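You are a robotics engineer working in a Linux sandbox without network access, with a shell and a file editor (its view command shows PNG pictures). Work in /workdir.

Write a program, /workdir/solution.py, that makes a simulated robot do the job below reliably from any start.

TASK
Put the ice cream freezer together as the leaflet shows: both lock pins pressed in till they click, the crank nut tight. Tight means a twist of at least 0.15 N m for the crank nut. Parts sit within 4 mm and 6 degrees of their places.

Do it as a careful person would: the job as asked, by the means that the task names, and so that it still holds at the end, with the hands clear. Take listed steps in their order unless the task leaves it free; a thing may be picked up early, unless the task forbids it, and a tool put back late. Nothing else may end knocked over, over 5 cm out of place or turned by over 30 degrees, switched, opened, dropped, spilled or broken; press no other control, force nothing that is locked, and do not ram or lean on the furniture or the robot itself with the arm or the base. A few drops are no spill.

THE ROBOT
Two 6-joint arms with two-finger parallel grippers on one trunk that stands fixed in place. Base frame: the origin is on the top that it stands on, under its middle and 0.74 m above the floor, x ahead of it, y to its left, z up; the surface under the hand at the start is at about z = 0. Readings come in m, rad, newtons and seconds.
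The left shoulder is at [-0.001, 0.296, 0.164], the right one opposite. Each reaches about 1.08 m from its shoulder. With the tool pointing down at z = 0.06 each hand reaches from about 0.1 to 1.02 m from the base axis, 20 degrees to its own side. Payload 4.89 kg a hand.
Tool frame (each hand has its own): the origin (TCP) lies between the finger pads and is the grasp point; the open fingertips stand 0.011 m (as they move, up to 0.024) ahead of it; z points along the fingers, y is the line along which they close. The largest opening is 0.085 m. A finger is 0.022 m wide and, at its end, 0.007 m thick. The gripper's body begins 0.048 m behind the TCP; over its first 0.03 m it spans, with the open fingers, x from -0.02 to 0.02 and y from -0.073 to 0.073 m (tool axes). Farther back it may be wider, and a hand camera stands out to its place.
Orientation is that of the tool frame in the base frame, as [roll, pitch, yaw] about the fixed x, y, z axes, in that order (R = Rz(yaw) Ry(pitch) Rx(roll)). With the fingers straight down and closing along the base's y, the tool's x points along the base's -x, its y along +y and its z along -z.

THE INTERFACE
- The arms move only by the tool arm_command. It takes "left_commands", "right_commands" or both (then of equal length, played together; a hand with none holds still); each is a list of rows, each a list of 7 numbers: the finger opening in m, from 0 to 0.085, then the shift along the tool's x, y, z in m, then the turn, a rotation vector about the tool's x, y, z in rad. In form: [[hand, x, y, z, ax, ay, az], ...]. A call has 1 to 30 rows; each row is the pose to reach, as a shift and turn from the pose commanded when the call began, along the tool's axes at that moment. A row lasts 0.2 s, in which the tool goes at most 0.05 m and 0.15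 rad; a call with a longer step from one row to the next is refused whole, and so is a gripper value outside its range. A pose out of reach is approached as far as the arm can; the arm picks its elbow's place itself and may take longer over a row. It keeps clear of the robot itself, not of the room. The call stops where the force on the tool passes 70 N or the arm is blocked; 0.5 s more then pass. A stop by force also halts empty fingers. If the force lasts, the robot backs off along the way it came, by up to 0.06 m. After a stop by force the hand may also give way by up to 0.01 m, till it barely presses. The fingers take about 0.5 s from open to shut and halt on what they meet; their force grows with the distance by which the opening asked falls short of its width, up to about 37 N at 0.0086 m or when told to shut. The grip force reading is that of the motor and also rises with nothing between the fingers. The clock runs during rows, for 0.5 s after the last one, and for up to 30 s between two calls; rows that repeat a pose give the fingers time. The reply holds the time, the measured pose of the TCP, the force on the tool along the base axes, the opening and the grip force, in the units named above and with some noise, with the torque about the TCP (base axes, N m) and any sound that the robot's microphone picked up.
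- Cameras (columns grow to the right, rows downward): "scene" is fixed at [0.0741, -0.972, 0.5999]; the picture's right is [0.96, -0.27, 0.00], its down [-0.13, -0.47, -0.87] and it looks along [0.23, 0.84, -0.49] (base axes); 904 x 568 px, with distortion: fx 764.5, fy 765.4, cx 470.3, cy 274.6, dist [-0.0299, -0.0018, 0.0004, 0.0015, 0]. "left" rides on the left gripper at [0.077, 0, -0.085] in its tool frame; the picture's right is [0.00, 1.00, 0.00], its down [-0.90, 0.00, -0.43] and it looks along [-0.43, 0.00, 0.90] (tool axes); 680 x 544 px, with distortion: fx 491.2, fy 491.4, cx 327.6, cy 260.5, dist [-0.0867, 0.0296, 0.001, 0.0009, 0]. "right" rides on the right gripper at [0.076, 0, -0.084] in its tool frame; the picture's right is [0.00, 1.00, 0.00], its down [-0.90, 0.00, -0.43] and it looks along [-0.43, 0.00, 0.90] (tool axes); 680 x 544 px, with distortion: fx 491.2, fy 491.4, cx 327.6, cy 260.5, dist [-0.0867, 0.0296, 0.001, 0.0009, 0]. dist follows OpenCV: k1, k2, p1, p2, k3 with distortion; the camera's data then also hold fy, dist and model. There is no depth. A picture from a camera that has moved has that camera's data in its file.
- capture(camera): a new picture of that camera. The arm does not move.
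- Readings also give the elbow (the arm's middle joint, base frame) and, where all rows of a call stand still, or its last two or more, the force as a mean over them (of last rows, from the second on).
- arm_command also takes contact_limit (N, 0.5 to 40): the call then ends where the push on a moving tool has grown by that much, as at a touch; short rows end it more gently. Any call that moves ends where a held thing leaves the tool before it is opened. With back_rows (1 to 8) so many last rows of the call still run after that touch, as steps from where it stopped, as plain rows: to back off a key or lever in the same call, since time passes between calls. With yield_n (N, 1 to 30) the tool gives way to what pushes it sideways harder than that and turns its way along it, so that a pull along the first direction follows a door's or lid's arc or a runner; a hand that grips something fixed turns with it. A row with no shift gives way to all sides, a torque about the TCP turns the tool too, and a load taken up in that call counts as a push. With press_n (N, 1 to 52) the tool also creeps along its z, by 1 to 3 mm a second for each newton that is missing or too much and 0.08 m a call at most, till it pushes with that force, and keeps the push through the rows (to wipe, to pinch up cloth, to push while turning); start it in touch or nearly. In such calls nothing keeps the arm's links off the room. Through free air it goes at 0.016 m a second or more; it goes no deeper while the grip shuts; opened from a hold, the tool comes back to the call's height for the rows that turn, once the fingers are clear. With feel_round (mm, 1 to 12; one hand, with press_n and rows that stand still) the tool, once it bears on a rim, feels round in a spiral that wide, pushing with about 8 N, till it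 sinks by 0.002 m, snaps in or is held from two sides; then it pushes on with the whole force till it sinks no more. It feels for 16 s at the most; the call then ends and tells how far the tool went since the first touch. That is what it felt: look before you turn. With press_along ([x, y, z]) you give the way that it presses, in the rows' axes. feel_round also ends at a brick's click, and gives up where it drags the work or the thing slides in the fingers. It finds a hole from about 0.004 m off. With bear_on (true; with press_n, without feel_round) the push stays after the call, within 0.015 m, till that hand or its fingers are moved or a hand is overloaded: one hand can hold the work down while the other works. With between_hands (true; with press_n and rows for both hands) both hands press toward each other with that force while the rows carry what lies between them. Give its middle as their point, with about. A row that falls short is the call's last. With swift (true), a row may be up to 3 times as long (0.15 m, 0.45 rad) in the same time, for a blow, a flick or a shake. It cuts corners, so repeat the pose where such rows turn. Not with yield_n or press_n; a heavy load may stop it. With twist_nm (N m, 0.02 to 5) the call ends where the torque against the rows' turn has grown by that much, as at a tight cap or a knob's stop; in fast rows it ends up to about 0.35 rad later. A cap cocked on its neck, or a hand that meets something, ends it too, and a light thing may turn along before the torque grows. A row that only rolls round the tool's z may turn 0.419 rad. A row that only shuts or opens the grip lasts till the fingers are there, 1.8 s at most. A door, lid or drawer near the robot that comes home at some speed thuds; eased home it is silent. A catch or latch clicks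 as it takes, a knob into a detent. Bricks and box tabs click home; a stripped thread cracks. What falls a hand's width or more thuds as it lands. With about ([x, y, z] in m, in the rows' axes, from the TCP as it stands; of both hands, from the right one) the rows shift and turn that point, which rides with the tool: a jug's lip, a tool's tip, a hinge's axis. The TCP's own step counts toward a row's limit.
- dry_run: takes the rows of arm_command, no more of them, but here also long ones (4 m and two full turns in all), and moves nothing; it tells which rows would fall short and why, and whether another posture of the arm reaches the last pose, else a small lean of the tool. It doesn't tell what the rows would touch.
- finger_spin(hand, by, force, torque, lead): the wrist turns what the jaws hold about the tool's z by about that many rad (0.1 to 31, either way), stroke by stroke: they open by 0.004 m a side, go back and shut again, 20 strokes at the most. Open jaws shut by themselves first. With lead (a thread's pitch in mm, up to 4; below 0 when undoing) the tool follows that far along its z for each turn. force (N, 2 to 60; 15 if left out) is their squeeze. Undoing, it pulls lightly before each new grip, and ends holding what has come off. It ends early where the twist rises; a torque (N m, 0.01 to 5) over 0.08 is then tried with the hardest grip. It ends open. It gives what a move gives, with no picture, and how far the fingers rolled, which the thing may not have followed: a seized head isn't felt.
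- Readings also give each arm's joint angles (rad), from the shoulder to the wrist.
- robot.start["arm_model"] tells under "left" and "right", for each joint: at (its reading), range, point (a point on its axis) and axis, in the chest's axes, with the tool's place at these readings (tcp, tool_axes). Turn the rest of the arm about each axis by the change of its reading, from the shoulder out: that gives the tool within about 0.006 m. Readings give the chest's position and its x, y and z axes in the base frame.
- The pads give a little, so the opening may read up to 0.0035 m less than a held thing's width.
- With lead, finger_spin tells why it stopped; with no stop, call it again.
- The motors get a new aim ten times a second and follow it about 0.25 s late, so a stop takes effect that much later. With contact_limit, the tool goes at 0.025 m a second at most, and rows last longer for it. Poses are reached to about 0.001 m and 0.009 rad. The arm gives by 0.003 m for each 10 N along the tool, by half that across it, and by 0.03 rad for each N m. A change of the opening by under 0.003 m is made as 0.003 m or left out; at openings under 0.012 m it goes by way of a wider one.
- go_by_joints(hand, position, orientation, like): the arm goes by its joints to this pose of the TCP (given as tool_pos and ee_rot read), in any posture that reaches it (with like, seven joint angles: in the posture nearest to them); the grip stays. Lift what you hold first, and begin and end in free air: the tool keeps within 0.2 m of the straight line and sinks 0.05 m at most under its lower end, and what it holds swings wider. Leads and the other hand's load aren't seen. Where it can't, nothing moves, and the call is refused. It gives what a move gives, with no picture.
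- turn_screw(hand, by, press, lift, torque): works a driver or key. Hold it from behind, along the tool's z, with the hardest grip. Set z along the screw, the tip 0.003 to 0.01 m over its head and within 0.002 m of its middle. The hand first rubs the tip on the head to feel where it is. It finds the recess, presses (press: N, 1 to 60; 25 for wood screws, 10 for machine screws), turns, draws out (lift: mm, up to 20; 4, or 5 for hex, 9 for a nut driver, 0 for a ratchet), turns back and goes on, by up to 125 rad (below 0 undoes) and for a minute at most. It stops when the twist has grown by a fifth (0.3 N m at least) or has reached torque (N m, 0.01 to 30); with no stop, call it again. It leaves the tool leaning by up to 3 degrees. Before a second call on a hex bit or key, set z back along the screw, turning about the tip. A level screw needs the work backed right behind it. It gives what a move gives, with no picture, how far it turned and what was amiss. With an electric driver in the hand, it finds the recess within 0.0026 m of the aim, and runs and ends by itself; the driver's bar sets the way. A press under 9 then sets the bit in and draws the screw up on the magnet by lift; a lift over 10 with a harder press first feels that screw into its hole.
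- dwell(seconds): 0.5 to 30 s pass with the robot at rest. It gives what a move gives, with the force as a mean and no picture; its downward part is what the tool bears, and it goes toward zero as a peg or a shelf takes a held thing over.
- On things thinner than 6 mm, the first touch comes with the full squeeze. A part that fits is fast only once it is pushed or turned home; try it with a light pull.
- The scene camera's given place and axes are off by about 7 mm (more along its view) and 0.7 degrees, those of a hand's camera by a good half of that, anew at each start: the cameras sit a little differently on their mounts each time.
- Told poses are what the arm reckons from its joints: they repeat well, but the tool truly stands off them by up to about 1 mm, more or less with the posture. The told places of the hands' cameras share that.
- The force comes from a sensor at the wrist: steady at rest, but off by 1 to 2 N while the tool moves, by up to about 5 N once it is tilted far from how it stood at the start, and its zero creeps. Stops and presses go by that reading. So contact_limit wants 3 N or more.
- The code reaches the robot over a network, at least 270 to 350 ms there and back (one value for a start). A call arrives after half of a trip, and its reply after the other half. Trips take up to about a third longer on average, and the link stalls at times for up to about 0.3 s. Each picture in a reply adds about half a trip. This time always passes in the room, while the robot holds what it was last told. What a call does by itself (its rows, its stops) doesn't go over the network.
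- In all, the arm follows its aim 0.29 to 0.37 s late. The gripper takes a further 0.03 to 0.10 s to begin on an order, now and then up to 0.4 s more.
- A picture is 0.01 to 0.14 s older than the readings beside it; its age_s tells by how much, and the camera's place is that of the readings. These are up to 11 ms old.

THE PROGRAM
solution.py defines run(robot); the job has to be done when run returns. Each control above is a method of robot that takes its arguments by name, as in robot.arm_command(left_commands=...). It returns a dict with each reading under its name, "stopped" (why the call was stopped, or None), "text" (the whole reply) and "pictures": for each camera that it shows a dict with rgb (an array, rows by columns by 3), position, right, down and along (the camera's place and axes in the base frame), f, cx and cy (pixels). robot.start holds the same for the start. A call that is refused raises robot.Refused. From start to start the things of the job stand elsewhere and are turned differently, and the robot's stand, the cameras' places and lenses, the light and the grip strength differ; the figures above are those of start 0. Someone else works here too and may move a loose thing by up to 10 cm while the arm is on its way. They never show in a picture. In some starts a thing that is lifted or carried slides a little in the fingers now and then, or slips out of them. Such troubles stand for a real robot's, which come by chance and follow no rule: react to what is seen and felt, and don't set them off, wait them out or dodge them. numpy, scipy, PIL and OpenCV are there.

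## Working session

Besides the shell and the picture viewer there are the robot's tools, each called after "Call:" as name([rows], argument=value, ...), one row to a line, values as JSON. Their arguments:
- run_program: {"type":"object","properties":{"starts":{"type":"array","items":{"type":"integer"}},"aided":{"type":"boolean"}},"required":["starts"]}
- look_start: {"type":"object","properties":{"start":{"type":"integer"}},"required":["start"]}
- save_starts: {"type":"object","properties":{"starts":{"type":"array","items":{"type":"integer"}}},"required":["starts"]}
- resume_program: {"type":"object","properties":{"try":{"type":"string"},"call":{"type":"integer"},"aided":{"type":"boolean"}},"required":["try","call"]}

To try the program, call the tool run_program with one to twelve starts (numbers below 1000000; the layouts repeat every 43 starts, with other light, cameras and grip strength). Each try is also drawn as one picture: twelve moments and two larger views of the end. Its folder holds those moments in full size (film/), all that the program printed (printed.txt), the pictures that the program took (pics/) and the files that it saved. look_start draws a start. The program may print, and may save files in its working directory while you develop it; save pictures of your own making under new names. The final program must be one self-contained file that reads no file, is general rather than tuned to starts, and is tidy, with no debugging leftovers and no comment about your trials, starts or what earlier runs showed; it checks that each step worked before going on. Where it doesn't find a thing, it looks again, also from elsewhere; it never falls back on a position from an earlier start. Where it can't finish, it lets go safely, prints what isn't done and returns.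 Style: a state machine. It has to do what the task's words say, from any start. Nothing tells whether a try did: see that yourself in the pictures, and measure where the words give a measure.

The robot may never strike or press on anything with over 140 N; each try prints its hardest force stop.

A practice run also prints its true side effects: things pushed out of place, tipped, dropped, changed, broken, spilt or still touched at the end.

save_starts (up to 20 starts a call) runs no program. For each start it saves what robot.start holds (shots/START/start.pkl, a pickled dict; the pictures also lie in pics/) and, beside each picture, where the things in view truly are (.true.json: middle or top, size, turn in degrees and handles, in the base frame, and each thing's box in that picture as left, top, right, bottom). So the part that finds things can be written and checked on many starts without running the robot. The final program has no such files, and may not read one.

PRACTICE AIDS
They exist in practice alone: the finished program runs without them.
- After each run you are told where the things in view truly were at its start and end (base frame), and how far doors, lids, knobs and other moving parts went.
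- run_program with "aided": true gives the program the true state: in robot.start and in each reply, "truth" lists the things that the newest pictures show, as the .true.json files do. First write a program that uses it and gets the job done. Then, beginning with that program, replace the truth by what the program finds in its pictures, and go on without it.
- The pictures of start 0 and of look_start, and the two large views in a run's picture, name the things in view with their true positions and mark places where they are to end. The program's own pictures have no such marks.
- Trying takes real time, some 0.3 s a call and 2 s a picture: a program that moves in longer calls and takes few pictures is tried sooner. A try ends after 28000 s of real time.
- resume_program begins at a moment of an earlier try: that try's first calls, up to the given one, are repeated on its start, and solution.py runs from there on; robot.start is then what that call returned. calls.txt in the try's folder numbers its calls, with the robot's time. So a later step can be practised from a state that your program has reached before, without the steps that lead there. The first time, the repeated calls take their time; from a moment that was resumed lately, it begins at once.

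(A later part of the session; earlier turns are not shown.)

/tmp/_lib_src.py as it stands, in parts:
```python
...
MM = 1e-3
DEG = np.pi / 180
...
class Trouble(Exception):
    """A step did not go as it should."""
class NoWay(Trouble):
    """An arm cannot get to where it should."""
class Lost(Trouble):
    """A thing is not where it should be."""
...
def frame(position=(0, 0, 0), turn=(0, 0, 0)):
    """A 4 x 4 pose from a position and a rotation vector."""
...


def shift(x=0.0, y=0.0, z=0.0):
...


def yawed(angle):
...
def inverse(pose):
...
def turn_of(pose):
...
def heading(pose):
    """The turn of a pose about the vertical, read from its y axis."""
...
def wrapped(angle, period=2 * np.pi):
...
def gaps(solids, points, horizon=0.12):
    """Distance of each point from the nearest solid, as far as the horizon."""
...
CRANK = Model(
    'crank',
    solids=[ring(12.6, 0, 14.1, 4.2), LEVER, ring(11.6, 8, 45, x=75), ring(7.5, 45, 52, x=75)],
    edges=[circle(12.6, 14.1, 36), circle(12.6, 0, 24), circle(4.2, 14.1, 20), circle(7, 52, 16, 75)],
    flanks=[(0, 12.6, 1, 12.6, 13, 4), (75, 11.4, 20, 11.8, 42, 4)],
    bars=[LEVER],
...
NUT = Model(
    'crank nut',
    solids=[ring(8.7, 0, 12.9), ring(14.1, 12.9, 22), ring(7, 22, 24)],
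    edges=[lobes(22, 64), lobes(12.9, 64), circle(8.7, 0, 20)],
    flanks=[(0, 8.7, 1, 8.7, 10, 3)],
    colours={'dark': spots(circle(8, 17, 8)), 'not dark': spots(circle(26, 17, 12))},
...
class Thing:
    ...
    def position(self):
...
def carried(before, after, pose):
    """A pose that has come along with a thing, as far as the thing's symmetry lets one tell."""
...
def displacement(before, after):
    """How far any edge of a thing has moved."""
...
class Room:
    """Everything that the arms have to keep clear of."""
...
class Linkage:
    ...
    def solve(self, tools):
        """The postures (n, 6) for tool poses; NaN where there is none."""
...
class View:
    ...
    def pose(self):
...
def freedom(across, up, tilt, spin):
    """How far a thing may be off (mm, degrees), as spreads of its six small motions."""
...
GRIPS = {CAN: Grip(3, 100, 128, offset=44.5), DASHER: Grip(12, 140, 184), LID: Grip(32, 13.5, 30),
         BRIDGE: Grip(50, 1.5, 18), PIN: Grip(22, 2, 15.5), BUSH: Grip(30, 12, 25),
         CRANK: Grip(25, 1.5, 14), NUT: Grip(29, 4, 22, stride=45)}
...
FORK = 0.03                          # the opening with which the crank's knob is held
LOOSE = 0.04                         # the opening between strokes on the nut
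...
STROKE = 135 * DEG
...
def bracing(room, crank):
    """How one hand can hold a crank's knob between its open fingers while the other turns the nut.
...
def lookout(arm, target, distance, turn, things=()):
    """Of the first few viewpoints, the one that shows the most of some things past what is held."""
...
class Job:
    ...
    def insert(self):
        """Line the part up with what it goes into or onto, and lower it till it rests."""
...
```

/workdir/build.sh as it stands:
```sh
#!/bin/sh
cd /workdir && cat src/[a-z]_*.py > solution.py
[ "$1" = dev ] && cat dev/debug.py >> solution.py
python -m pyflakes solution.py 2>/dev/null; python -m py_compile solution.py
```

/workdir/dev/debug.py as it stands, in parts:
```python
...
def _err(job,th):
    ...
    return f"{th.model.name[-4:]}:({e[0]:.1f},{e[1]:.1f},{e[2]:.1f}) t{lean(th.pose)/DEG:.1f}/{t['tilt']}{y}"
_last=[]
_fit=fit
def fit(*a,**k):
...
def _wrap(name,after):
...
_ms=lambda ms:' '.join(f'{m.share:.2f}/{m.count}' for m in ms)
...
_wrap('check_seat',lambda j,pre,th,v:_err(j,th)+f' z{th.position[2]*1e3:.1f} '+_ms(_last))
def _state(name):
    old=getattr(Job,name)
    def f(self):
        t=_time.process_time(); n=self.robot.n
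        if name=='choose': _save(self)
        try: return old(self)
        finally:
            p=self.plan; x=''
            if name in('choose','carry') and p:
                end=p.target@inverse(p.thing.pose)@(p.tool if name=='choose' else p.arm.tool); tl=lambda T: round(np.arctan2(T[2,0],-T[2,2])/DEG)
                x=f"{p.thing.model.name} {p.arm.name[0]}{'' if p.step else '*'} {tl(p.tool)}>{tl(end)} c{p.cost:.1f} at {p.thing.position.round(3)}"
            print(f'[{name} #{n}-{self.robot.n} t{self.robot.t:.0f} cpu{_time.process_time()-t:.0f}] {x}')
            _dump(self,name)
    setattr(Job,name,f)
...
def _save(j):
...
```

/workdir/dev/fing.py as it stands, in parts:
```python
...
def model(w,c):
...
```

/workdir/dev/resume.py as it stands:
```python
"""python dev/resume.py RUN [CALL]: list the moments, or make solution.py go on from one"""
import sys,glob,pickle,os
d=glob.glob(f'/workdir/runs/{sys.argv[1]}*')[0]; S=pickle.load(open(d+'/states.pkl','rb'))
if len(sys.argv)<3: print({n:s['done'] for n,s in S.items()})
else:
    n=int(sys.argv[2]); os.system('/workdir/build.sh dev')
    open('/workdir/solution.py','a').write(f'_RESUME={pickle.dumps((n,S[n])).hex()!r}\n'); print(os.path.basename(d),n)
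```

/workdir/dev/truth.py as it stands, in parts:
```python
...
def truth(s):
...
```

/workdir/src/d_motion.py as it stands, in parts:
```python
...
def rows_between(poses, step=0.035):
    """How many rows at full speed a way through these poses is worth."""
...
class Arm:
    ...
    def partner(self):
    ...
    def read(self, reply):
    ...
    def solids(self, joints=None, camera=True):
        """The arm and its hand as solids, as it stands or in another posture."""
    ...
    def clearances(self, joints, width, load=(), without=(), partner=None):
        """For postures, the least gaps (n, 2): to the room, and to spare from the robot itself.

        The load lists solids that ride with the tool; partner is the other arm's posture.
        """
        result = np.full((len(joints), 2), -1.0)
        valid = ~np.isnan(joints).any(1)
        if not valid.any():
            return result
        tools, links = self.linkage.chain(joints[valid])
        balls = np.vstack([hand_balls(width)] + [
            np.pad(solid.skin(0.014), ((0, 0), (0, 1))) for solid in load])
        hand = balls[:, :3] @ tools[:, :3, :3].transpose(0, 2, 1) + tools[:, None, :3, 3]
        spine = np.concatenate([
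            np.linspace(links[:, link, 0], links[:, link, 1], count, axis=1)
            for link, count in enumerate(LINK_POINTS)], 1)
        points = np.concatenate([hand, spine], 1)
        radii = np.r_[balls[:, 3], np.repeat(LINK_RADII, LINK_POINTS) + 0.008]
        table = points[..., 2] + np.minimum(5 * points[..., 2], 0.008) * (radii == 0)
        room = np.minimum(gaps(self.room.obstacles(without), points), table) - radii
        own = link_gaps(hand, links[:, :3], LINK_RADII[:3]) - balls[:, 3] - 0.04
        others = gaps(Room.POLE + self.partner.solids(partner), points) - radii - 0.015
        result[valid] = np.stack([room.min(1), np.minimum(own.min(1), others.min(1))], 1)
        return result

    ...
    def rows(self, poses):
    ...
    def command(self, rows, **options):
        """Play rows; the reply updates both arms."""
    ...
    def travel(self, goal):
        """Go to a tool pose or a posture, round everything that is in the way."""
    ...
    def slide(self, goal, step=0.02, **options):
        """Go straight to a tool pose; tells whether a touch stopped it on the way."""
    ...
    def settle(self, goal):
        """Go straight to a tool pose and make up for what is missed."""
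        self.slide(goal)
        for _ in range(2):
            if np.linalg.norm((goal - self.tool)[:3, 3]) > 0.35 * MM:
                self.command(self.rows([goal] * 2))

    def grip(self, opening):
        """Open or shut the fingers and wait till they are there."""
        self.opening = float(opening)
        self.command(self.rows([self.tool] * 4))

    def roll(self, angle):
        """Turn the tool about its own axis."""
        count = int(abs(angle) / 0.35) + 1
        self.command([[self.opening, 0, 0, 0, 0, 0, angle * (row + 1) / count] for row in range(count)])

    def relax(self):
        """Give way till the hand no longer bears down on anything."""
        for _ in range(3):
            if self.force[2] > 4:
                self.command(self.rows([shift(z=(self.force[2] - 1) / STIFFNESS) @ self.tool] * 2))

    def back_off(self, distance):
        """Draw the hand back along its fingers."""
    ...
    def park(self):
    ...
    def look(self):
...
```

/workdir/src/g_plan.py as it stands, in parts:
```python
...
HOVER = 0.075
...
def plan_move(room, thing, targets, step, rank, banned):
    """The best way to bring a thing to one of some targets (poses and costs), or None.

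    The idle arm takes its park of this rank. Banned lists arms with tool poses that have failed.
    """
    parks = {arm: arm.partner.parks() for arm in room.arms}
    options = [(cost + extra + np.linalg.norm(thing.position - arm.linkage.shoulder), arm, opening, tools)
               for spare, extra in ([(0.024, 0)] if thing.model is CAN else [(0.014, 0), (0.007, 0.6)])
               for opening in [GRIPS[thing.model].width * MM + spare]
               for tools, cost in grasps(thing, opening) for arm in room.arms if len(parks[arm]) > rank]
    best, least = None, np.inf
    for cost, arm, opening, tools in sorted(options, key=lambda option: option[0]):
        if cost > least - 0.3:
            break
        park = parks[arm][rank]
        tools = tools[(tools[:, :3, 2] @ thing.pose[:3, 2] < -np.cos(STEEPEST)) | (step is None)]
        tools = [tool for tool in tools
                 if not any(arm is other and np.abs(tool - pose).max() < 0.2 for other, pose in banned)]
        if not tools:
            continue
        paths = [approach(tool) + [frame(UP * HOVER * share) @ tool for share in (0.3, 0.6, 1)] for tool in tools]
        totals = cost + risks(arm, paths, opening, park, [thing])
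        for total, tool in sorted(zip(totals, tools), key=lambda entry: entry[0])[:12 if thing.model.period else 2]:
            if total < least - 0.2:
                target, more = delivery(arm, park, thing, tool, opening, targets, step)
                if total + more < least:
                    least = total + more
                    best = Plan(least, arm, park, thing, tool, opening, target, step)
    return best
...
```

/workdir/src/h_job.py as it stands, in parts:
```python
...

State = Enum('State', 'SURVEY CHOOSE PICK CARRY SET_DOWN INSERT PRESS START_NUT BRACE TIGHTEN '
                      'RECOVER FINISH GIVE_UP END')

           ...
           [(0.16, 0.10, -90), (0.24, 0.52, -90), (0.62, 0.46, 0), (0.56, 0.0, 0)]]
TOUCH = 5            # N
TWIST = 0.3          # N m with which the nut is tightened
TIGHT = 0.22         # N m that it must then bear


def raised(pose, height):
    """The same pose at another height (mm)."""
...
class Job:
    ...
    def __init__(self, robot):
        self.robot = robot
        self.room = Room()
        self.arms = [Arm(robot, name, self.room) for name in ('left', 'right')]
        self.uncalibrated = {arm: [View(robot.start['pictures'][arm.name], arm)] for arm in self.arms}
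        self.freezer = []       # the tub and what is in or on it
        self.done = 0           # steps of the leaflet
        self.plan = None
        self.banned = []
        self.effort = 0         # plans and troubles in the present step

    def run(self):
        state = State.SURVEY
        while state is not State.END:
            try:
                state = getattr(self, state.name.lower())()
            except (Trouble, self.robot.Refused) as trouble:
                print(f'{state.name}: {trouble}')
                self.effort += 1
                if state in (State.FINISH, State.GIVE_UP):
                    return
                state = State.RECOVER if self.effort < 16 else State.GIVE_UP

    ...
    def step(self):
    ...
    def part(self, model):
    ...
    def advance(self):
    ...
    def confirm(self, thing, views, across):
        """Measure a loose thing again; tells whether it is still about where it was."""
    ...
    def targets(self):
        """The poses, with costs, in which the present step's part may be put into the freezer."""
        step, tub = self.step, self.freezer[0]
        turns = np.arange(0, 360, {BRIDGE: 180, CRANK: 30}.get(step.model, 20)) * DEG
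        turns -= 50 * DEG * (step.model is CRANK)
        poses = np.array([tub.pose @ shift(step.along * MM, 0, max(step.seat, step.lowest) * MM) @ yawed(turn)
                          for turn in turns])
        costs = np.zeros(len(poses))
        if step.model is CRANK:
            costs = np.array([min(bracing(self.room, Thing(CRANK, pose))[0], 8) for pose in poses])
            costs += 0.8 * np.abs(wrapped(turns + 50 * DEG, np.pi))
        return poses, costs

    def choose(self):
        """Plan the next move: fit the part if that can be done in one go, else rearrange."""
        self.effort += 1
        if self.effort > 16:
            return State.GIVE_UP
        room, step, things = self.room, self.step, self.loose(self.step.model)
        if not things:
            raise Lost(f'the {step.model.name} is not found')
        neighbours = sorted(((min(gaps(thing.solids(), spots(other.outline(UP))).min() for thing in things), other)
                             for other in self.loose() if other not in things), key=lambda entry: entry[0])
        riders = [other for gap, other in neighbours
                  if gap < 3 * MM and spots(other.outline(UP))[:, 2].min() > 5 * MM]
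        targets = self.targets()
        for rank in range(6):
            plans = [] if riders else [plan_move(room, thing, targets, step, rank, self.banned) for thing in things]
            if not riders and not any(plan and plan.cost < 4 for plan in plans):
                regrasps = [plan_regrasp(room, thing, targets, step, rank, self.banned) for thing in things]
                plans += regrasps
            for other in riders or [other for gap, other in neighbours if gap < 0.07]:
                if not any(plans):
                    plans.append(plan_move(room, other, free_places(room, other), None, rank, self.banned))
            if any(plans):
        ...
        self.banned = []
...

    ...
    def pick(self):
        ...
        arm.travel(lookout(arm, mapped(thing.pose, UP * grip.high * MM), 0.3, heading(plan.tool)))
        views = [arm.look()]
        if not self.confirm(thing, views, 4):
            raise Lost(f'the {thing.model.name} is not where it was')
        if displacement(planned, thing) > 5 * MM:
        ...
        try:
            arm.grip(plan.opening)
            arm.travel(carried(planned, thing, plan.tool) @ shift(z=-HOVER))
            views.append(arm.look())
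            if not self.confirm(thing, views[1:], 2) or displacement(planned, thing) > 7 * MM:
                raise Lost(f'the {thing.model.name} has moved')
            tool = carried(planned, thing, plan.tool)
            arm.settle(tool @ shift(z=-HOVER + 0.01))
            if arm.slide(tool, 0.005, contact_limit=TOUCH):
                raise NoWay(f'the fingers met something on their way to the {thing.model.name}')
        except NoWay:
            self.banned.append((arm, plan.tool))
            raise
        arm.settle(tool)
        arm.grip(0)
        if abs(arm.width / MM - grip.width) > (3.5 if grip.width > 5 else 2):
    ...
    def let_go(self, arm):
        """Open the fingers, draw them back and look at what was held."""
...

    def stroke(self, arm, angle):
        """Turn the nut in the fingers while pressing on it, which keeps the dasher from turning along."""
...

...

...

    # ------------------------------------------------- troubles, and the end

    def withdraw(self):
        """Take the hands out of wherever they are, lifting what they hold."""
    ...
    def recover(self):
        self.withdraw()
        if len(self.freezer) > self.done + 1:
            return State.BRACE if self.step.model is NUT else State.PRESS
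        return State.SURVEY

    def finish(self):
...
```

```bash
cd /workdir && python - <<'E'
s=open('src/d_motion.py').read()
s=s.replace('''        others = gaps(Room.POLE + self.partner.solids(partner), points) - radii - 0.015
''','''        other = self.partner.solids(partner)
        others = np.minimum(gaps(Room.POLE + other[4:], points) - 0.015, gaps(other[:4], points) - 0.033) - radii
''')
open('src/d_motion.py','w').write(s)
s=open('src/g_plan.py').read()
s=s.replace('''        tools = [tool for tool in tools
                 if not any(arm is other and np.abs(tool - pose).max() < 0.2 for other, pose in banned)]
        if not tools:
            continue
''','''        for posture in (posture for other, posture in banned if other is arm):
            tools = tools[(np.abs(arm.linkage.solve(tools) - posture) > 0.12).any(1)]
        if not len(tools):
            continue
''')
s=s.replace("Banned lists arms with tool poses that have failed.","Banned lists arms with postures that have failed;\n    a NaN in these stands for any angle.")
open('src/g_plan.py','w').write(s)
s=open('src/h_job.py').read()
s=s.replace('''        try:
            arm.grip(plan.opening)
            arm.travel(carried(planned, thing, plan.tool) @ shift(z=-HOVER))
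            views.append(arm.look())
            if not self.confirm(thing, views[1:], 2) or displacement(planned, thing) > 7 * MM:
                raise Lost(f'the {thing.model.name} has moved')
            tool = carried(planned, thing, plan.tool)
            arm.settle(tool @ shift(z=-HOVER + 0.01))
            if arm.slide(tool, 0.005, contact_limit=TOUCH):
                raise NoWay(f'the fingers met something on their way to the {thing.model.name}')
        except NoWay:
            self.banned.append((arm, plan.tool))
            raise
''','''        arm.grip(plan.opening)
        arm.travel(carried(planned, thing, plan.tool) @ shift(z=-HOVER))
        if not self.confirm(thing, [arm.look()], 2) or displacement(planned, thing) > 7 * MM:
            raise Lost(f'the {thing.model.name} has moved')
        tool = carried(planned, thing, plan.tool)
        arm.settle(tool @ shift(z=-HOVER + 0.01))
        if arm.slide(tool, 0.005, contact_limit=TOUCH):
            self.banned.append((arm, arm.linkage.solve(tool)[0]))
            raise Lost(f'the fingers met something on their way to the {thing.model.name}')
''')
s=s.replace('''        views = [arm.look()]
        if not self.confirm(thing, views, 4):
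            raise Lost(f'the {thing.model.name} is not where it was')''','''        if not self.confirm(thing, [arm.look()], 4):
            raise Lost(f'the {thing.model.name} is not where it was')''')
s=s.replace('''                self.effort += 1
                if state in (State.FINISH''','''                self.effort += 1
                self.mishap = state, trouble
                if state in (State.FINISH''')
s=s.replace('''        self.effort = 0         # plans and troubles in the present step
''','''        self.effort = 0         # plans and troubles in the present step
        self.mishap = None      # the state in which the last trouble came, and that trouble
''')
s=s.replace('''        self.withdraw()
        if len(self.freezer) > self.done + 1:
            return State.BRACE if self.step.model is NUT else State.PRESS
        return State.SURVEY
''','''        state, trouble = self.mishap
        self.withdraw()
        if len(self.freezer) > self.done + 1:
            return State.BRACE if self.step.model is NUT else State.PRESS
        if isinstance(trouble, NoWay) and state is State.PICK and not self.carrier:
            self.banned.append((self.plan.arm, np.r_[self.plan.arm.linkage.solve(self.plan.tool)[0, :5], np.nan]))
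            return State.CHOOSE
        return State.SURVEY
''')
s=s.replace("self.effort < 16","self.effort < PATIENCE").replace("self.effort > 16","self.effort > PATIENCE").replace("TOUCH = 5 ","PATIENCE = 16        # plans and troubles in one step before the job is given up\nTOUCH = 5 ")
open('src/h_job.py','w').write(s)
s=open('dev/debug.py').read()
s=s.replace("_last=[]","_last=[]; PATIENCE=7")
open('dev/debug.py','w').write(s)
E
./build.sh dev
```

```text
(no output)
```

Call:
run_program(starts=[68], aided=true)

```text
start 68: the program ran to its end; ended at 3291 s after 2154 calls; force stops 0; side effects: none; picture: runs/032_start68/film.png
truly, at the start (base frame, m): freezer tub middle [0.367, 0.086, 0.094], turned -88.0 degrees; cream can middle [0.534, 0.508, 0.064], turned 146.0 degrees; dasher middle [0.387, 0.39, 0.104], turned -98.0 degrees; can lid middle [0.234, 0.296, 0.015], turned 80.0 degrees; freezer bridge middle [0.499, -0.205, 0.009], turned -73.0 degrees; bearing bush middle [0.294, -0.303, 0.012], turned -10.0 degrees; freezer crank middle [0.28, -0.116, 0.026], turned 165.0 degrees; lock pin middle [0.513, -0.016, 0.011], turned -106.0 degrees; lock pin middle [0.304, -0.441, 0.011], turned 145.0 degrees; crank nut middle [0.152, -0.054, 0.012], turned -142.0 degrees; leaflet middle [0.681, 0.095, 0.133], turned -90.0 degrees; pin holder middle [0.375, -0.18, 0.015], turned -90.0 degrees
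truly, at the end (base frame, m): freezer tub middle [0.367, 0.086, 0.094], turned -88.0 degrees; cream can middle [0.366, 0.087, 0.08], turned 87.0 degrees; can lid middle [0.366, 0.087, 0.15], turned 40.0 degrees; freezer bridge middle [0.366, 0.087, 0.185], turned 92.0 degrees; bearing bush middle [0.366, 0.087, 0.192], turned 42.0 degrees; freezer crank middle [0.352, 0.12, 0.231], turned 112.0 degrees; lock pin middle [0.37, -0.014, 0.186], turned -129.0 degrees; lock pin middle [0.364, 0.186, 0.186], turned -108.0 degrees; crank nut middle [0.366, 0.087, 0.231], turned 44.0 degrees

   #2055 r {'press_n': 11, 'twist_nm': 0.3} z247.1 F[4.7, 2.4, -0.7] Tz-0.39 w0.0292  row 2 (right hand): the torque grew by the amount asked; the commanded pose is now t
   #2062 r {'press_n': 11} z248.2 F[-1.1, -1.1, 12.2] Tz0.01 w0.0296  
   #2063 r {'press_n': 11, 'twist_nm': 0.3} z247.0 F[4.3, 1.3, -1.4] Tz-0.46 w0.0292  row 3 (right hand): the torque grew by the amount asked; the commanded pose is now t
   #2070 r {'press_n': 11} z248.3 F[-0.9, -1.2, 11.5] Tz0.0 w0.0296  
   #2071 r {'press_n': 11, 'twist_nm': 0.3} z247.2 F[3.0, 3.2, -1.0] Tz-0.37 w0.0292  row 2 (right hand): the torque grew by the amount asked; the commanded pose is now t
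   #2080 r {'press_n': 11} z248.4 F[-0.9, -0.7, 14.2] Tz0.01 w0.0296  
   #2081 r {'press_n': 11, 'twist_nm': 0.3} z246.9 F[4.8, 3.0, -0.8] Tz-0.45 w0.0292  row 2 (right hand): the torque grew by the amount asked; the commanded pose is now t
   #2090 r {'press_n': 11} z248.2 F[-1.8, -1.3, 12.6] Tz-0.01 w0.0296  
   #2091 r {'press_n': 11, 'twist_nm': 0.3} z247.1 F[3.2, 1.4, -1.6] Tz-0.39 w0.0292  row 3 (right hand): the torque grew by the amount asked; the commanded pose is now t
   #2100 r {'press_n': 11} z247.2 F[-0.7, -1.0, 12.3] Tz0.0 w0.0296  
   #2101 r {'press_n': 11, 'twist_nm': 0.3} z246.0 F[4.0, 2.4, -1.4] Tz-0.4 w0.0292  row 3 (right hand): the torque grew by the amount asked; the commanded pose is now t
   #2110 r {'press_n': 11} z248.2 F[-1.2, -1.6, 13.9] Tz0.0 w0.0296  
   #2111 r {'press_n': 11, 'twist_nm': 0.3} z247.0 F[3.1, 0.8, -1.4] Tz-0.39 w0.0292  row 2 (right hand): the torque grew by the amount asked; the commanded pose is now t
   #2120 r {'press_n': 11} z248.3 F[-0.8, -1.2, 12.2] Tz0.01 w0.0299  
   #2121 r {'press_n': 11, 'twist_nm': 0.3} z247.0 F[3.2, 1.7, -0.9] Tz-0.39 w0.0292  row 3 (right hand): the torque grew by the amount asked; the commanded pose is now t
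   #2130 r {'press_n': 11} z248.0 F[-1.2, -1.6, 12.5] Tz0.0 w0.0296  
   #2131 r {'press_n': 11, 'twist_nm': 0.3} z247.0 F[3.4, 1.5, -1.4] Tz-0.41 w0.0292  row 3 (right hand): the torque grew by the amount asked; the commanded pose is now t
   #2140 r {'press_n': 11} z248.1 F[-1.2, -0.8, 12.2] Tz0.01 w0.0296  
   #2141 r {'press_n': 11, 'twist_nm': 0.3} z246.5 F[4.5, 1.8, -1.3] Tz-0.52 w0.0292  row 3 (right hand): the torque grew by the amount asked; the commanded pose is now t
[tighten #1890-2144 t3272 cpu1] 
TIGHTEN: the nut does not get tight
Not done: crank nut
[give_up #2144-2150 t3280 cpu0] 
[finish #2150-2154 t3291 cpu0]
```

```bash
cd /workdir && grep -n '^\[\|^[A-Z]' runs/032_start68/printed.txt | cut -c1-120 | head -60; sed -n '/crank: in place/,$p' runs/032_start68/printed.txt | cut -c1-135 | head -60
```

```text
1:[survey #0-26 t44 cpu12] 
2:[choose #26-26 t44 cpu0] cream can l 0>0 c0.6 at [ 0.534  0.509 -0.001]
5:[pick #26-46 t84 cpu0] 
7:[carry #46-47 t84 cpu0] cream can l 0>0 c0.6 at [0.533 0.508 0.074]
14:[insert #47-67 t116 cpu1] 
15:[choose #67-67 t116 cpu0] dasher l 0>0 c0.1 at [0.387 0.391 0.001]
18:[pick #67-85 t143 cpu0] 
20:[carry #85-86 t143 cpu0] dasher l 0>-1 c0.1 at [0.386 0.39  0.074]
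27:[insert #86-108 t176 cpu1] 
28:[choose #108-108 t176 cpu1] lid l 30>30 c1.5 at [ 0.234  0.297 -0.001]
31:[pick #108-130 t207 cpu0] 
33:[carry #130-131 t207 cpu0] lid l 30>30 c1.5 at [0.233 0.296 0.074]
40:[insert #131-153 t238 cpu1] 
41:[choose #153-153 t238 cpu0] bridge r 0>0 c1.1 at [ 0.5   -0.206 -0.002]
44:[pick #153-176 t274 cpu0] 
46:[carry #176-177 t274 cpu0] bridge r 0>0 c1.1 at [ 0.499 -0.206  0.075]
53:[insert #177-199 t308 cpu1] 
54:[choose #199-199 t308 cpu1] lock pin r 60>-30 c1.6 at [ 0.307 -0.445  0.009]
57:[pick #199-219 t341 cpu1] 
59:[carry #219-220 t341 cpu0] lock pin r 60>-30 c1.6 at [ 0.306 -0.443  0.086]
65:[insert #220-238 t370 cpu1] 
69:[press #238-249 t387 cpu0] 
70:[choose #249-249 t387 cpu1] lock pin l 60>-30 c3.5 at [ 0.515 -0.014  0.01 ]
73:[pick #249-271 t425 cpu1] 
75:[carry #271-272 t425 cpu0] lock pin l 60>-30 c3.5 at [ 0.514 -0.015  0.085]
81:[insert #272-292 t450 cpu1] 
85:[press #292-307 t474 cpu0] 
86:[choose #307-307 t474 cpu1] bush r 0>0 c1.8 at [ 0.295 -0.304 -0.001]
89:[pick #307-329 t509 cpu1] 
91:[carry #329-330 t509 cpu0] bush r 0>0 c1.8 at [ 0.294 -0.304  0.075]
97:[insert #330-350 t539 cpu1] 
101:[press #350-363 t558 cpu0] 
102:[choose #363-363 t558 cpu2] crank r 0>0 c1.6 at [ 0.316 -0.126 -0.003]
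105:[pick #363-385 t590 cpu0] 
107:[carry #385-386 t590 cpu2] crank r 0>0 c1.6 at [ 0.315 -0.127  0.075]
114:[insert #386-408 t622 cpu2] 
115:[choose #408-408 t622 cpu0] crank nut r 0>0 c0.7 at [ 0.151 -0.054 -0.003]
118:[pick #408-430 t652 cpu0] 
120:[carry #430-431 t652 cpu0] crank nut r 0>0 c0.7 at [ 0.152 -0.055  0.075]
125:[insert #431-449 t675 cpu1] 
128:[start_nut #449-456 t686 cpu0] 
130:[brace #456-471 t711 cpu1] 
183:[tighten #471-729 t1124 cpu1] 
184:TIGHTEN: the nut does not get tight
185:[recover #729-735 t1131 cpu0] 
187:[brace #735-752 t1160 cpu1] 
240:[tighten #752-1010 t1548 cpu1] 
241:TIGHTEN: the nut does not get tight
242:[recover #1010-1016 t1556 cpu0] 
244:[brace #1016-1030 t1581 cpu1] 
297:[tighten #1030-1293 t1975 cpu1] 
298:TIGHTEN: the nut does not get tight
299:[recover #1293-1299 t1983 cpu0] 
301:[brace #1299-1316 t2015 cpu1] 
354:[tighten #1316-1574 t2405 cpu1] 
355:TIGHTEN: the nut does not get tight
356:[recover #1574-1580 t2413 cpu0] 
358:[brace #1580-1601 t2449 cpu1] 
411:[tighten #1601-1867 t2851 cpu1] 
412:TIGHTEN: the nut does not get tight
crank: in place
[insert #386-408 t622 cpu2] 
[choose #408-408 t622 cpu0] crank nut r 0>0 c0.7 at [ 0.151 -0.054 -0.003]
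   #413 confirm  nut:(0.5,-0.6,0.5) t0.0/0 0.94/101
   #417 confirm  nut:(0.5,-0.4,-0.0) t0.0/0 0.90/95
[pick #408-430 t652 cpu0] 
   #431 sight_held  nut:(-0.1,-0.5,0.3) t0.1/0 0.75/103 0.75/103 0.75/103 d[ 0.3 -0.   0. ] r[-0.   0.1  0.1]
[carry #430-431 t652 cpu0] crank nut r 0>0 c0.7 at [ 0.152 -0.055  0.075]
   #436 sight_freezer tub:(0.0,-0.1,0.6) t0.0/0 y-0.3 sher:(-0.6,-0.3,1.3) t0.4/0 y2.0 0.72/303 0.85/31
   #439 sight_held  nut:(-0.6,-0.1,0.2) t0.4/1 0.80/102 0.80/102 0.79/102 d[ 0.  0. -0.] r[-0.1 -0.2  0.2]
   #439 sight_freezer tub:(-0.2,-0.4,0.4) t0.0/0 y-0.0 sher:(-0.8,-0.6,0.9) t0.4/0 y2.2 0.64/646 0.69/56
   #449 r {'contact_limit': 6} z254.7 F[0.6, 1.2, 0.4] Tz0.0 w0.0296  row 5 (right hand): touch; the comma
[insert #431-449 t675 cpu1] 
   #450 r {'press_n': 11} z254.7 F[-0.9, -0.8, 10.9] Tz0.01 w0.0296  
   #451 r {'press_n': 11, 'twist_nm': 0.3} z254.0 F[-0.7, -1.4, 11.0] Tz0.03 w0.0296  
[start_nut #449-456 t686 cpu0] 
   #459 check_seat  nut:(-0.4,0.0,0.3) t0.1/0 z226.3 0.74/96
[brace #456-471 t711 cpu1] 
   #487 l {'press_n': 11} z247.5 F[-1.1, 1.5, 9.7] Tz0.0 w0.0292  
   #488 l {'press_n': 11, 'twist_nm': 0.3} z247.0 F[-0.2, 1.0, 11.7] Tz0.02 w0.0292  
   #496 l {'press_n': 11} z248.3 F[0.3, 1.0, 12.0] Tz0.0 w0.0292  
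   #497 l {'press_n': 11, 'twist_nm': 0.3} z247.8 F[-1.6, 1.6, 11.7] Tz0.03 w0.0292  
   #506 l {'press_n': 11} z249.0 F[0.3, 0.6, 11.9] Tz0.0 w0.0296  
   #507 l {'press_n': 11, 'twist_nm': 0.3} z248.5 F[-2.5, 2.6, 9.9] Tz0.02 w0.0296  
   #516 l {'press_n': 11} z248.1 F[-1.7, 2.1, 12.3] Tz0.0 w0.0292  
   #517 l {'press_n': 11, 'twist_nm': 0.3} z247.6 F[-0.1, 1.0, 8.9] Tz0.0 w0.0292  
   #526 l {'press_n': 11} z247.8 F[-1.6, 2.4, 12.4] Tz0.02 w0.0296  
   #527 l {'press_n': 11, 'twist_nm': 0.3} z247.3 F[1.1, 0.7, 9.7] Tz0.03 w0.0292  
   #536 l {'press_n': 11} z248.4 F[-2.4, 1.7, 12.2] Tz0.01 w0.0296  
   #537 l {'press_n': 11, 'twist_nm': 0.3} z247.9 F[-0.1, 0.1, 9.3] Tz0.04 w0.0296  
   #544 l {'press_n': 11} z248.3 F[-2.6, 2.2, 14.0] Tz0.0 w0.0296  
   #545 l {'press_n': 11, 'twist_nm': 0.3} z247.9 F[0.5, 0.1, 9.1] Tz0.03 w0.0296  
   #554 l {'press_n': 11} z248.8 F[-2.4, 1.3, 12.3] Tz0.01 w0.0296  
   #555 l {'press_n': 11, 'twist_nm': 0.3} z248.4 F[0.4, -0.3, 12.0] Tz0.04 w0.0296  
   #564 l {'press_n': 11} z247.4 F[-2.6, 1.1, 12.5] Tz0.01 w0.0296  
   #565 l {'press_n': 11, 'twist_nm': 0.3} z247.0 F[1.3, -0.5, 11.3] Tz0.05 w0.0296  
   #574 l {'press_n': 11} z248.0 F[-1.6, 1.6, 12.4] Tz0.0 w0.0292  
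   #575 l {'press_n': 11, 'twist_nm': 0.3} z247.5 F[-0.7, 1.0, 12.7] Tz0.02 w0.0292  
   #584 l {'press_n': 11} z247.7 F[-0.8, 1.7, 12.4] Tz0.01 w0.0292  
   #585 l {'press_n': 11, 'twist_nm': 0.3} z247.2 F[-2.4, 1.4, 9.6] Tz0.04 w0.0292  
   #592 l {'press_n': 11} z247.9 F[0.3, 0.8, 9.4] Tz-0.01 w0.0292  
   #593 l {'press_n': 11, 'twist_nm': 0.3} z247.4 F[-1.1, 1.1, 9.7] Tz0.02 w0.0292  
   #600 l {'press_n': 11} z248.2 F[-1.5, 1.4, 12.2] Tz0.01 w0.0296  
   #601 l {'press_n': 11, 'twist_nm': 0.3} z247.7 F[-0.8, 1.4, 9.9] Tz0.03 w0.0296  
   #610 l {'press_n': 11} z248.4 F[-1.5, 2.1, 12.0] Tz0.01 w0.0296  
   #611 l {'press_n': 11, 'twist_nm': 0.3} z248.0 F[-1.3, 1.3, 10.2] Tz0.05 w0.0296  
   #620 l {'press_n': 11} z247.9 F[-2.6, 1.8, 12.2] Tz0.01 w0.0296  
   #621 l {'press_n': 11, 'twist_nm': 0.3} z247.4 F[-1.0, 0.6, 0.1] Tz-0.09 w0.0292  row 6 (left hand): the torque grew by the amount a
   #630 l {'press_n': 11} z248.4 F[-2.2, 1.1, 12.4] Tz0.01 w0.0292  
   #631 l {'press_n': 11, 'twist_nm': 0.3} z248.2 F[-1.0, 0.7, 0.8] Tz-0.08 w0.0292  row 4 (left hand): the torque grew by the amount a
   #640 l {'press_n': 11} z247.4 F[0.2, 0.7, 11.7] Tz0.01 w0.0296  
   #641 l {'press_n': 11, 'twist_nm': 0.3} z247.0 F[-2.0, 2.6, 1.2] Tz-0.28 w0.0292  row 3 (left hand): the torque grew by the amount a
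   #650 l {'press_n': 11} z248.3 F[-2.7, 2.1, 10.2] Tz0.0 w0.0296  
   #651 l {'press_n': 11, 'twist_nm': 0.3} z248.3 F[-2.0, 1.3, 1.5] Tz-0.32 w0.0296  row 2 (left hand): the torque grew by the amount a
   #660 l {'press_n': 11} z248.6 F[-2.0, 1.0, 12.2] Tz0.01 w0.0296  
   #661 l {'press_n': 11, 'twist_nm': 0.3} z247.9 F[-3.5, 2.8, 0.9] Tz-0.37 w0.0292  row 3 (left hand): the torque grew by the amount a
   #668 l {'press_n': 11} z247.9 F[-2.4, 1.6, 11.7] Tz0.02 w0.0296  
   #669 l {'press_n': 11, 'twist_nm': 0.3} z247.5 F[-1.7, 2.4, 0.3] Tz-0.38 w0.0296  row 3 (left hand): the torque grew by the amount a
   #678 l {'press_n': 11} z248.4 F[-1.2, -0.9, 10.2] Tz0.05 w0.0296  
   #679 l {'press_n': 11, 'twist_nm': 0.3} z248.1 F[-2.3, 3.0, 1.2] Tz-0.41 w0.0292  row 3 (left hand): the torque grew by the amount a
```

```bash
cd /workdir && for r in 027_start3 028_start3 028_start68 031_start3 032_start68; do echo $r $(ls -l --time-style=full-iso runs/$r | awk 'NR>1{print $9, substr($7,1,8)}' | tr '\n' ' '); done; ls -l --time-style=full-iso runs/032_start68/pics | sed -n '2p;$p'; python - <<'E'
import sys; sys.path.insert(0,'dev')
from truth import truth
print([[t['yaw'] for t in truth(n) if t['name']=='freezer tub'][:1] for n in range(33)])
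E
grep -n 'rank:\|brace' runs/032_start68/printed.txt | cut -c1-150 | head; nproc
```

```text
027_start3 calls.txt 00:00:00 film 02:28:21 film.png 00:00:00 looks.pkl 02:28:04 pics 02:28:04 printed.txt 02:28:04 solution.py 02:16:29
028_start3 calls.txt 00:00:00 film 02:54:16 film.png 00:00:00 looks.pkl 02:53:50 pics 02:53:33 printed.txt 02:53:50 solution.py 02:32:06
028_start68 calls.txt 00:00:00 film 03:16:34 film.png 00:00:00 looks.pkl 03:15:54 pics 03:15:54 printed.txt 03:15:54 solution.py 02:32:05
031_start3 calls.txt 00:00:00 dry.pkl 03:30:47 film 03:30:57 film.png 00:00:00 pics 03:27:28 printed.txt 03:26:54 solution.py 03:26:54
032_start68 calls.txt 00:00:00 film 05:07:04 film.png 00:00:00 looks.pkl 05:06:06 pics 04:54:45 printed.txt 05:06:06 solution.py 03:33:49 states.pkl 03:45:56
-rw-r--r-- 1 agent agent    274 1970-01-01 00:00:00.000000000 +0000 000_left.json
-rw-r--r-- 1 agent agent 487753 1970-01-01 00:00:00.000000000 +0000 813_left.png
[[-90.0], [179.0], [-92.0], [-88.0], [178.0], [22.0], [169.0], [6.0], [-89.0], [89.0], [-165.0], [-89.0], [79.0], [-32.0], [-97.0], [-172.0], [-90.0], [-65.0], [113.0], [136.0], [67.0], [171.0], [-71.0], [-80.0], [-173.0], [-88.0], [-82.0], [-6.0], [-2.0], [-90.0], [-82.0], [-86.0], [-67.0]]
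103:   #368 confirm rank:(-0.1,-1.0,-0.0) t0.0/0 y0.2 0.82/94
104:   #372 confirm rank:(-0.3,-0.5,0.1) t0.0/0 y0.3 0.82/99
106:   #386 sight_held rank:(-0.1,0.1,-0.0) t0.1/0 y0.0 0.81/97 0.81/97 0.81/97 d[ 0.3 -0.1  0. ] r[ 0.2 -0.1  0.3]
109:   #394 sight_held rank:(-0.1,-0.5,0.2) t0.2/0 y0.1 0.78/97 0.79/97 0.78/97 d[0.1 0.1 0. ] r[ 0.1  0.1 -0.2]
112:   #408 check_seat rank:(1.1,0.5,2.2) t0.1/4 y1.0 z205.2 0.64/91
113:crank: in place
130:[brace #456-471 t711 cpu1] 
187:[brace #735-752 t1160 cpu1] 
244:[brace #1016-1030 t1581 cpu1] 
301:[brace #1299-1316 t2015 cpu1] 
2
```

```bash
cd /workdir && python - <<'E'
s=open('src/h_job.py').read()
a=s.index('    def stroke(self'); b=s.index('    # ------------------------------------------------- troubles')
s=s[:a]+'''    def stroke(self, arm, angle, **options):
        """Turn the nut in the fingers while pressing on it, which keeps the dasher from turning along."""
        shares = np.r_[0, 0, np.linspace(0, 1, int(np.ceil(angle / 0.35)) + 1), 1, 1]
        return arm.command([[0.0, 0, 0, 0, 0, 0, angle * share] for share in shares], press_n=11, **options)

    def start_nut(self):
        """Give the nut its first turn, so that it is safe to let go."""
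        arm = self.carrier
        arm.held = None
        self.stroke(arm, 225 * DEG, twist_nm=SNUG)
        arm.relax()
        self.let_go(arm)
        return State.BRACE

    def sight_crank(self, arm):
        """Measure where the crank points and how high the nut stands."""
        crank, nut = self.part(CRANK), self.part(NUT)
        arm.travel(lookout(arm, crank.position, 0.28, heading(arm.tool)))
        views, others = [arm.look()], self.room.solids([crank, nut])
        tries = [Thing(CRANK, frame(crank.position) @ yawed(turn * DEG)) for turn in range(0, 360, 10)]
        crank.pose = max(tries, key=lambda trial: fit(
            [trial], views, others + nut.solids(), freedom(0.5, 1, 2, 4)).merit).pose
        if fit([nut], views, others + crank.solids(), freedom(1, 3, 0.01, 12)).trust < 0.42:
            self.freezer.remove(nut)
            raise Lost('the nut is not on the shaft')

    def brace(self):
        """Put one hand's open fingers round the crank's knob."""
        crank, arm = self.part(CRANK), self.plan.arm
        arm.partner.park()
        self.sight_crank(arm)
        _, helper, fork, self.stroke_start = bracing(self.room, crank)
        if helper is None:
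            raise NoWay('no hand can get at the crank')
        self.turner = helper.partner
        self.turner.park()
        helper.grip(FORK)
        helper.travel(fork @ shift(z=-HOVER))
        planned = copy.copy(crank)
        fit([crank], [helper.look()], self.room.solids([crank]), freedom(1, 1, 0.5, 1))
        fork = carried(planned, crank, fork)
        helper.settle(fork @ shift(z=-HOVER + 0.01))
        if helper.slide(fork, 0.005, contact_limit=TOUCH):
            raise Trouble("the fingers do not get round the crank's knob")
        return State.TIGHTEN

    def reach_nut(self, turn=0.0):
        """Put the turning hand's open fingers round the nut, this far into a stroke; gives that pose."""
        arm, nut, tool = self.turner, self.part(NUT), self.stroke_start @ yawed(turn)
        arm.grip(LOOSE)
        arm.travel(tool @ shift(z=-0.06))
        fit([nut], [arm.look()], self.room.solids([nut]), freedom(1, 0.5, 0.01, 12))
        tool[:2, 3] = nut.position[:2]
        arm.settle(tool @ shift(z=-0.05))
        if arm.slide(tool, 0.005, contact_limit=TOUCH):
            raise Trouble('the fingers do not get round the nut')
        arm.settle(tool)
        return tool

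    def tighten(self):
        """Run the nut down in quick strokes; once it is snug, go on in small steps till it bears the twist."""
        arm, nut, start = self.turner, self.part(NUT), self.reach_nut()
        snug = False
        for _ in range(24):
            zero = arm.torque[2]
            arm.grip(0)
            if abs(arm.width / MM - GRIPS[NUT].width) > 3.5:
                raise Lost('the fingers do not hold the nut')
            for _ in range(15 if snug else 1):
                reply = self.stroke(arm, STROKE / 15) if snug else self.stroke(arm, STROKE, twist_nm=SNUG)
                twist = arm.torque[2] - zero
                if twist > TWIST:
                    break
            arm.grip(LOOSE)
            if snug and twist > TWIST:
                print(f'crank nut: tightened with {twist:.2f} N m')
                nut.pose = raised(nut.pose, self.step.seat)
                return State.ALIGN
            snug = bool(reply['stopped']) or twist > SNUG / 2
            arm.roll_to(start)
        raise Trouble('the nut does not get tight')

    def align(self):
        """Check that the nut is right down, and turn the crank by it to where the leaflet shows it."""
        arm, crank, nut = self.turner, self.part(CRANK), self.part(NUT)
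        arm.back_off(0.05)
        fit([nut], [arm.look()], self.room.solids([nut]), freedom(0.4, 3, 0.01, 12))
        if nut.position[2] / MM > self.step.seat + 3.5:
            raise Trouble('the nut is tight before it is down')
        arm.partner.back_off(HOVER)
        arm.partner.park()
        for _ in range(3):
            self.sight_crank(arm)
            miss = wrapped(heading(crank.pose) - heading(self.freezer[0].pose) - CRANK_ANGLE, np.pi)
            if abs(miss) < 3 * DEG:
                break
            tool = self.reach_nut(max(-miss, 0))
            arm.grip(0)
            arm.roll_to(tool @ yawed(miss), twist_nm=SNUG / 2)
            arm.grip(LOOSE)
            arm.back_off(0.05)
        return self.advance()

'''+s[b:]
s=s.replace('''TWIST = 0.3          # N m with which the nut is tightened
TIGHT = 0.22         # N m that it must then bear
''','''SNUG = 0.16          # N m that tell that the nut has come down on the crank
TWIST = 0.28         # N m to which it is tightened
CRANK_ANGLE = -52 * DEG
''')
s=s.replace("BRACE TIGHTEN '\n                      'RECOVER","BRACE TIGHTEN '\n                      'ALIGN RECOVER")
s=s.replace("turns -= 50 * DEG * (step.model is CRANK)","turns += (CRANK_ANGLE + 3 * DEG) * (step.model is CRANK)").replace("costs += 0.8 * np.abs(wrapped(turns + 50 * DEG, np.pi))","costs += 0.8 * (np.abs(wrapped(turns - CRANK_ANGLE, np.pi)) > 0.1)")
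s=s.replace('''        self.mishap = None ''','''        self.turner = None      # the arm that turns the nut
        self.stroke_start = None
        self.mishap = None ''')
open('src/h_job.py','w').write(s)

s=open('src/d_motion.py').read()
a=s.index('    def roll(self'); b=s.index('    def relax')
s=s[:a]+'''    def roll_to(self, goal, **options):
        """Go to a pose that is at the tool's place or nearly, and turned about its axis."""
        step = inverse(self.tool) @ goal
        angle = turn_of(step)[2]
        self.command([[self.opening, *step[:3, 3].tolist(), 0, 0, turn]
                      for turn in np.linspace(0, angle, int(abs(angle) / 0.35) + 2)], **options)

'''+s[b:]
s=s.replace('''        self.slide(goal)
        for _ in range(2):''','''        if rows_between(np.array([self.tool, goal]), 0.02) > 0.15:
            self.slide(goal)
        for _ in range(2):''')
s=s.replace("self.command(self.rows([self.tool] * 4))","self.command([[self.opening] + [0] * 6] * 2)")
open('src/d_motion.py','w').write(s)
s=open('dev/debug.py').read()
s=s.replace("def _state(name):","""_wrap('sight_crank',lambda j,pre,a:' '.join(_err(j,t) for t in j.freezer[-2:])+f' z{j.freezer[-1].position[2]*1e3:.1f} '+_ms(_last[-1:]))
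def _state(name):""")
s=s.replace("            print(f'[{name}","            if name=='align': x=_err(self,self.freezer[-1])\n            print(f'[{name}")
s=s.replace("PATIENCE=7","PATIENCE=6")
s=s.replace("        if name=='choose': _save(self)","        if name=='choose': _save(self)\n        if name=='recover' and self.mishap[0].name in('TIGHTEN','ALIGN'): raise SystemExit('stop')")
open('dev/debug.py','w').write(s)
E
cat dev/t_plan.py dev/x10.py; python dev/resume.py 032_start68 408
```

```text
import sys; sys.path.insert(0,'/workdir/dev')
from data import *
def layout(n):
    ts=truth(n)
    if n in SETS: ts=ts+pickle.load(open(SETS[n],'rb'))[2]
    return [true_thing(t) for t in uniq(ts)]
def desc(p):
    if p is None: return 'NONE'
    end=p.target@inverse(p.thing.pose)@p.tool
    tl=lambda T: round(np.arctan2(T[2,0],-T[2,2])/DEG)
    return f"{p.arm.name[0]}{'' if p.step else '*'}{tl(p.tool)}>{tl(end)} c{p.cost:.1f}"+(f" p{p.park[0]}" if abs(p.park[0]+.3)>.4 else '')
if __name__=='__main__':
  for n in ([int(a) for a in sys.argv[1:]] or range(33)):
    f=Fake(n); room=Room(); room.unseen=[]; room.left_wall=700; L=Arm(f,'left',room); R=Arm(f,'right',room); room.things=layout(n); tub=room.all_of(TUB)[0]; done=[]; line=[]; t0=time.time()
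    for a in (L,R): f.q[a.name]=a.parks()[0]; a.read(f.reply())
    for st in STEPS:
        T=[t for t in room.all_of(st.model) if t not in done]
        if not T: 
            th=Thing(st.model,np.eye(4)); room.things.append(th); line.append('-')
        else:
            th=T[0]; turns=range(0,360,180 if st.model is BRIDGE else 20)
            P=np.array([tub.pose@shift(st.along*MM,0,max(st.seat,st.lowest)*MM)@yawed(k*DEG) for k in turns])
            p=plan_move(room,th,(P,np.zeros(len(P))),st,0,[]); d=desc(p)
            if p is None or p.cost>4: d+='/'+desc(plan_regrasp(room,th,(P,np.zeros(len(P))),st,0,[]))
            line.append(st.model.name[-3:]+' '+d)
        th.pose=tub.pose@shift(st.along*MM,0,st.seat*MM); done.append(th)
    t1=time.time(); cr=room.all_of(CRANK)[0]; br=[]
    for k in range(0,360,30):
        cr.pose=shift(*tub.position[:2],.205)@yawed(k*DEG); b=bracing(room,cr); br.append('--' if b[1] is None else b[1].name[0]+f'{b[0]:.0f}')
    line.append(' '.join(br)+f' {time.time()-t1:.0f}s')
    print(n,f'{time.time()-t0:.0f}s',' | '.join(line),flush=True)
import sys; sys.path.insert(0,'/workdir/dev')
from t_plan import *
def setup(n):
    f=Fake(n); room=Room(); room.unseen=[]; room.left_wall=700; L=Arm(f,'left',room); R=Arm(f,'right',room); room.things=layout(n)
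    for a in (L,R): f.q[a.name]=a.parks()[0]; a.read(f.reply())
    return room,L,R
if __name__=='__main__':
    room,L,R=setup(0); can=room.all_of(CAN)[0]
    t,c=grasps(can,.027); print('can grasps',len(t))
    for w in (.027,.007):
        b=hand_balls(w); T=can.pose@hand_at((0,.0445,.100),0)@shift(z=-fingertip(.003)); g=gaps(can.solids(),mapped(T,b[:,:3]),.05)-b[:,3]; print(w,g.min(),b[g.argmin()]*1e3)
    for n in range(33):
        ts=layout(n); tub=[t for t in ts if t.model is TUB]
        print(n,[(t.model.name[-3:],*(t.position[:2]*1e3).round().astype(int),round(heading(t.pose)/DEG),round(lean(t.pose)/DEG)) for t in ts if t.model in (TUB,PIN,BUSH)].__repr__().replace('np.int64','').replace('(','').replace(')','').replace("'",''))
032_start68 408
```

```bash
cd /workdir && (export OMP_NUM_THREADS=1 OPENBLAS_NUM_THREADS=1; nohup nice python dev/t_plan.py > /tmp/plan_all.txt 2>&1 &) ; sleep 3; echo started
```

```text
started
```

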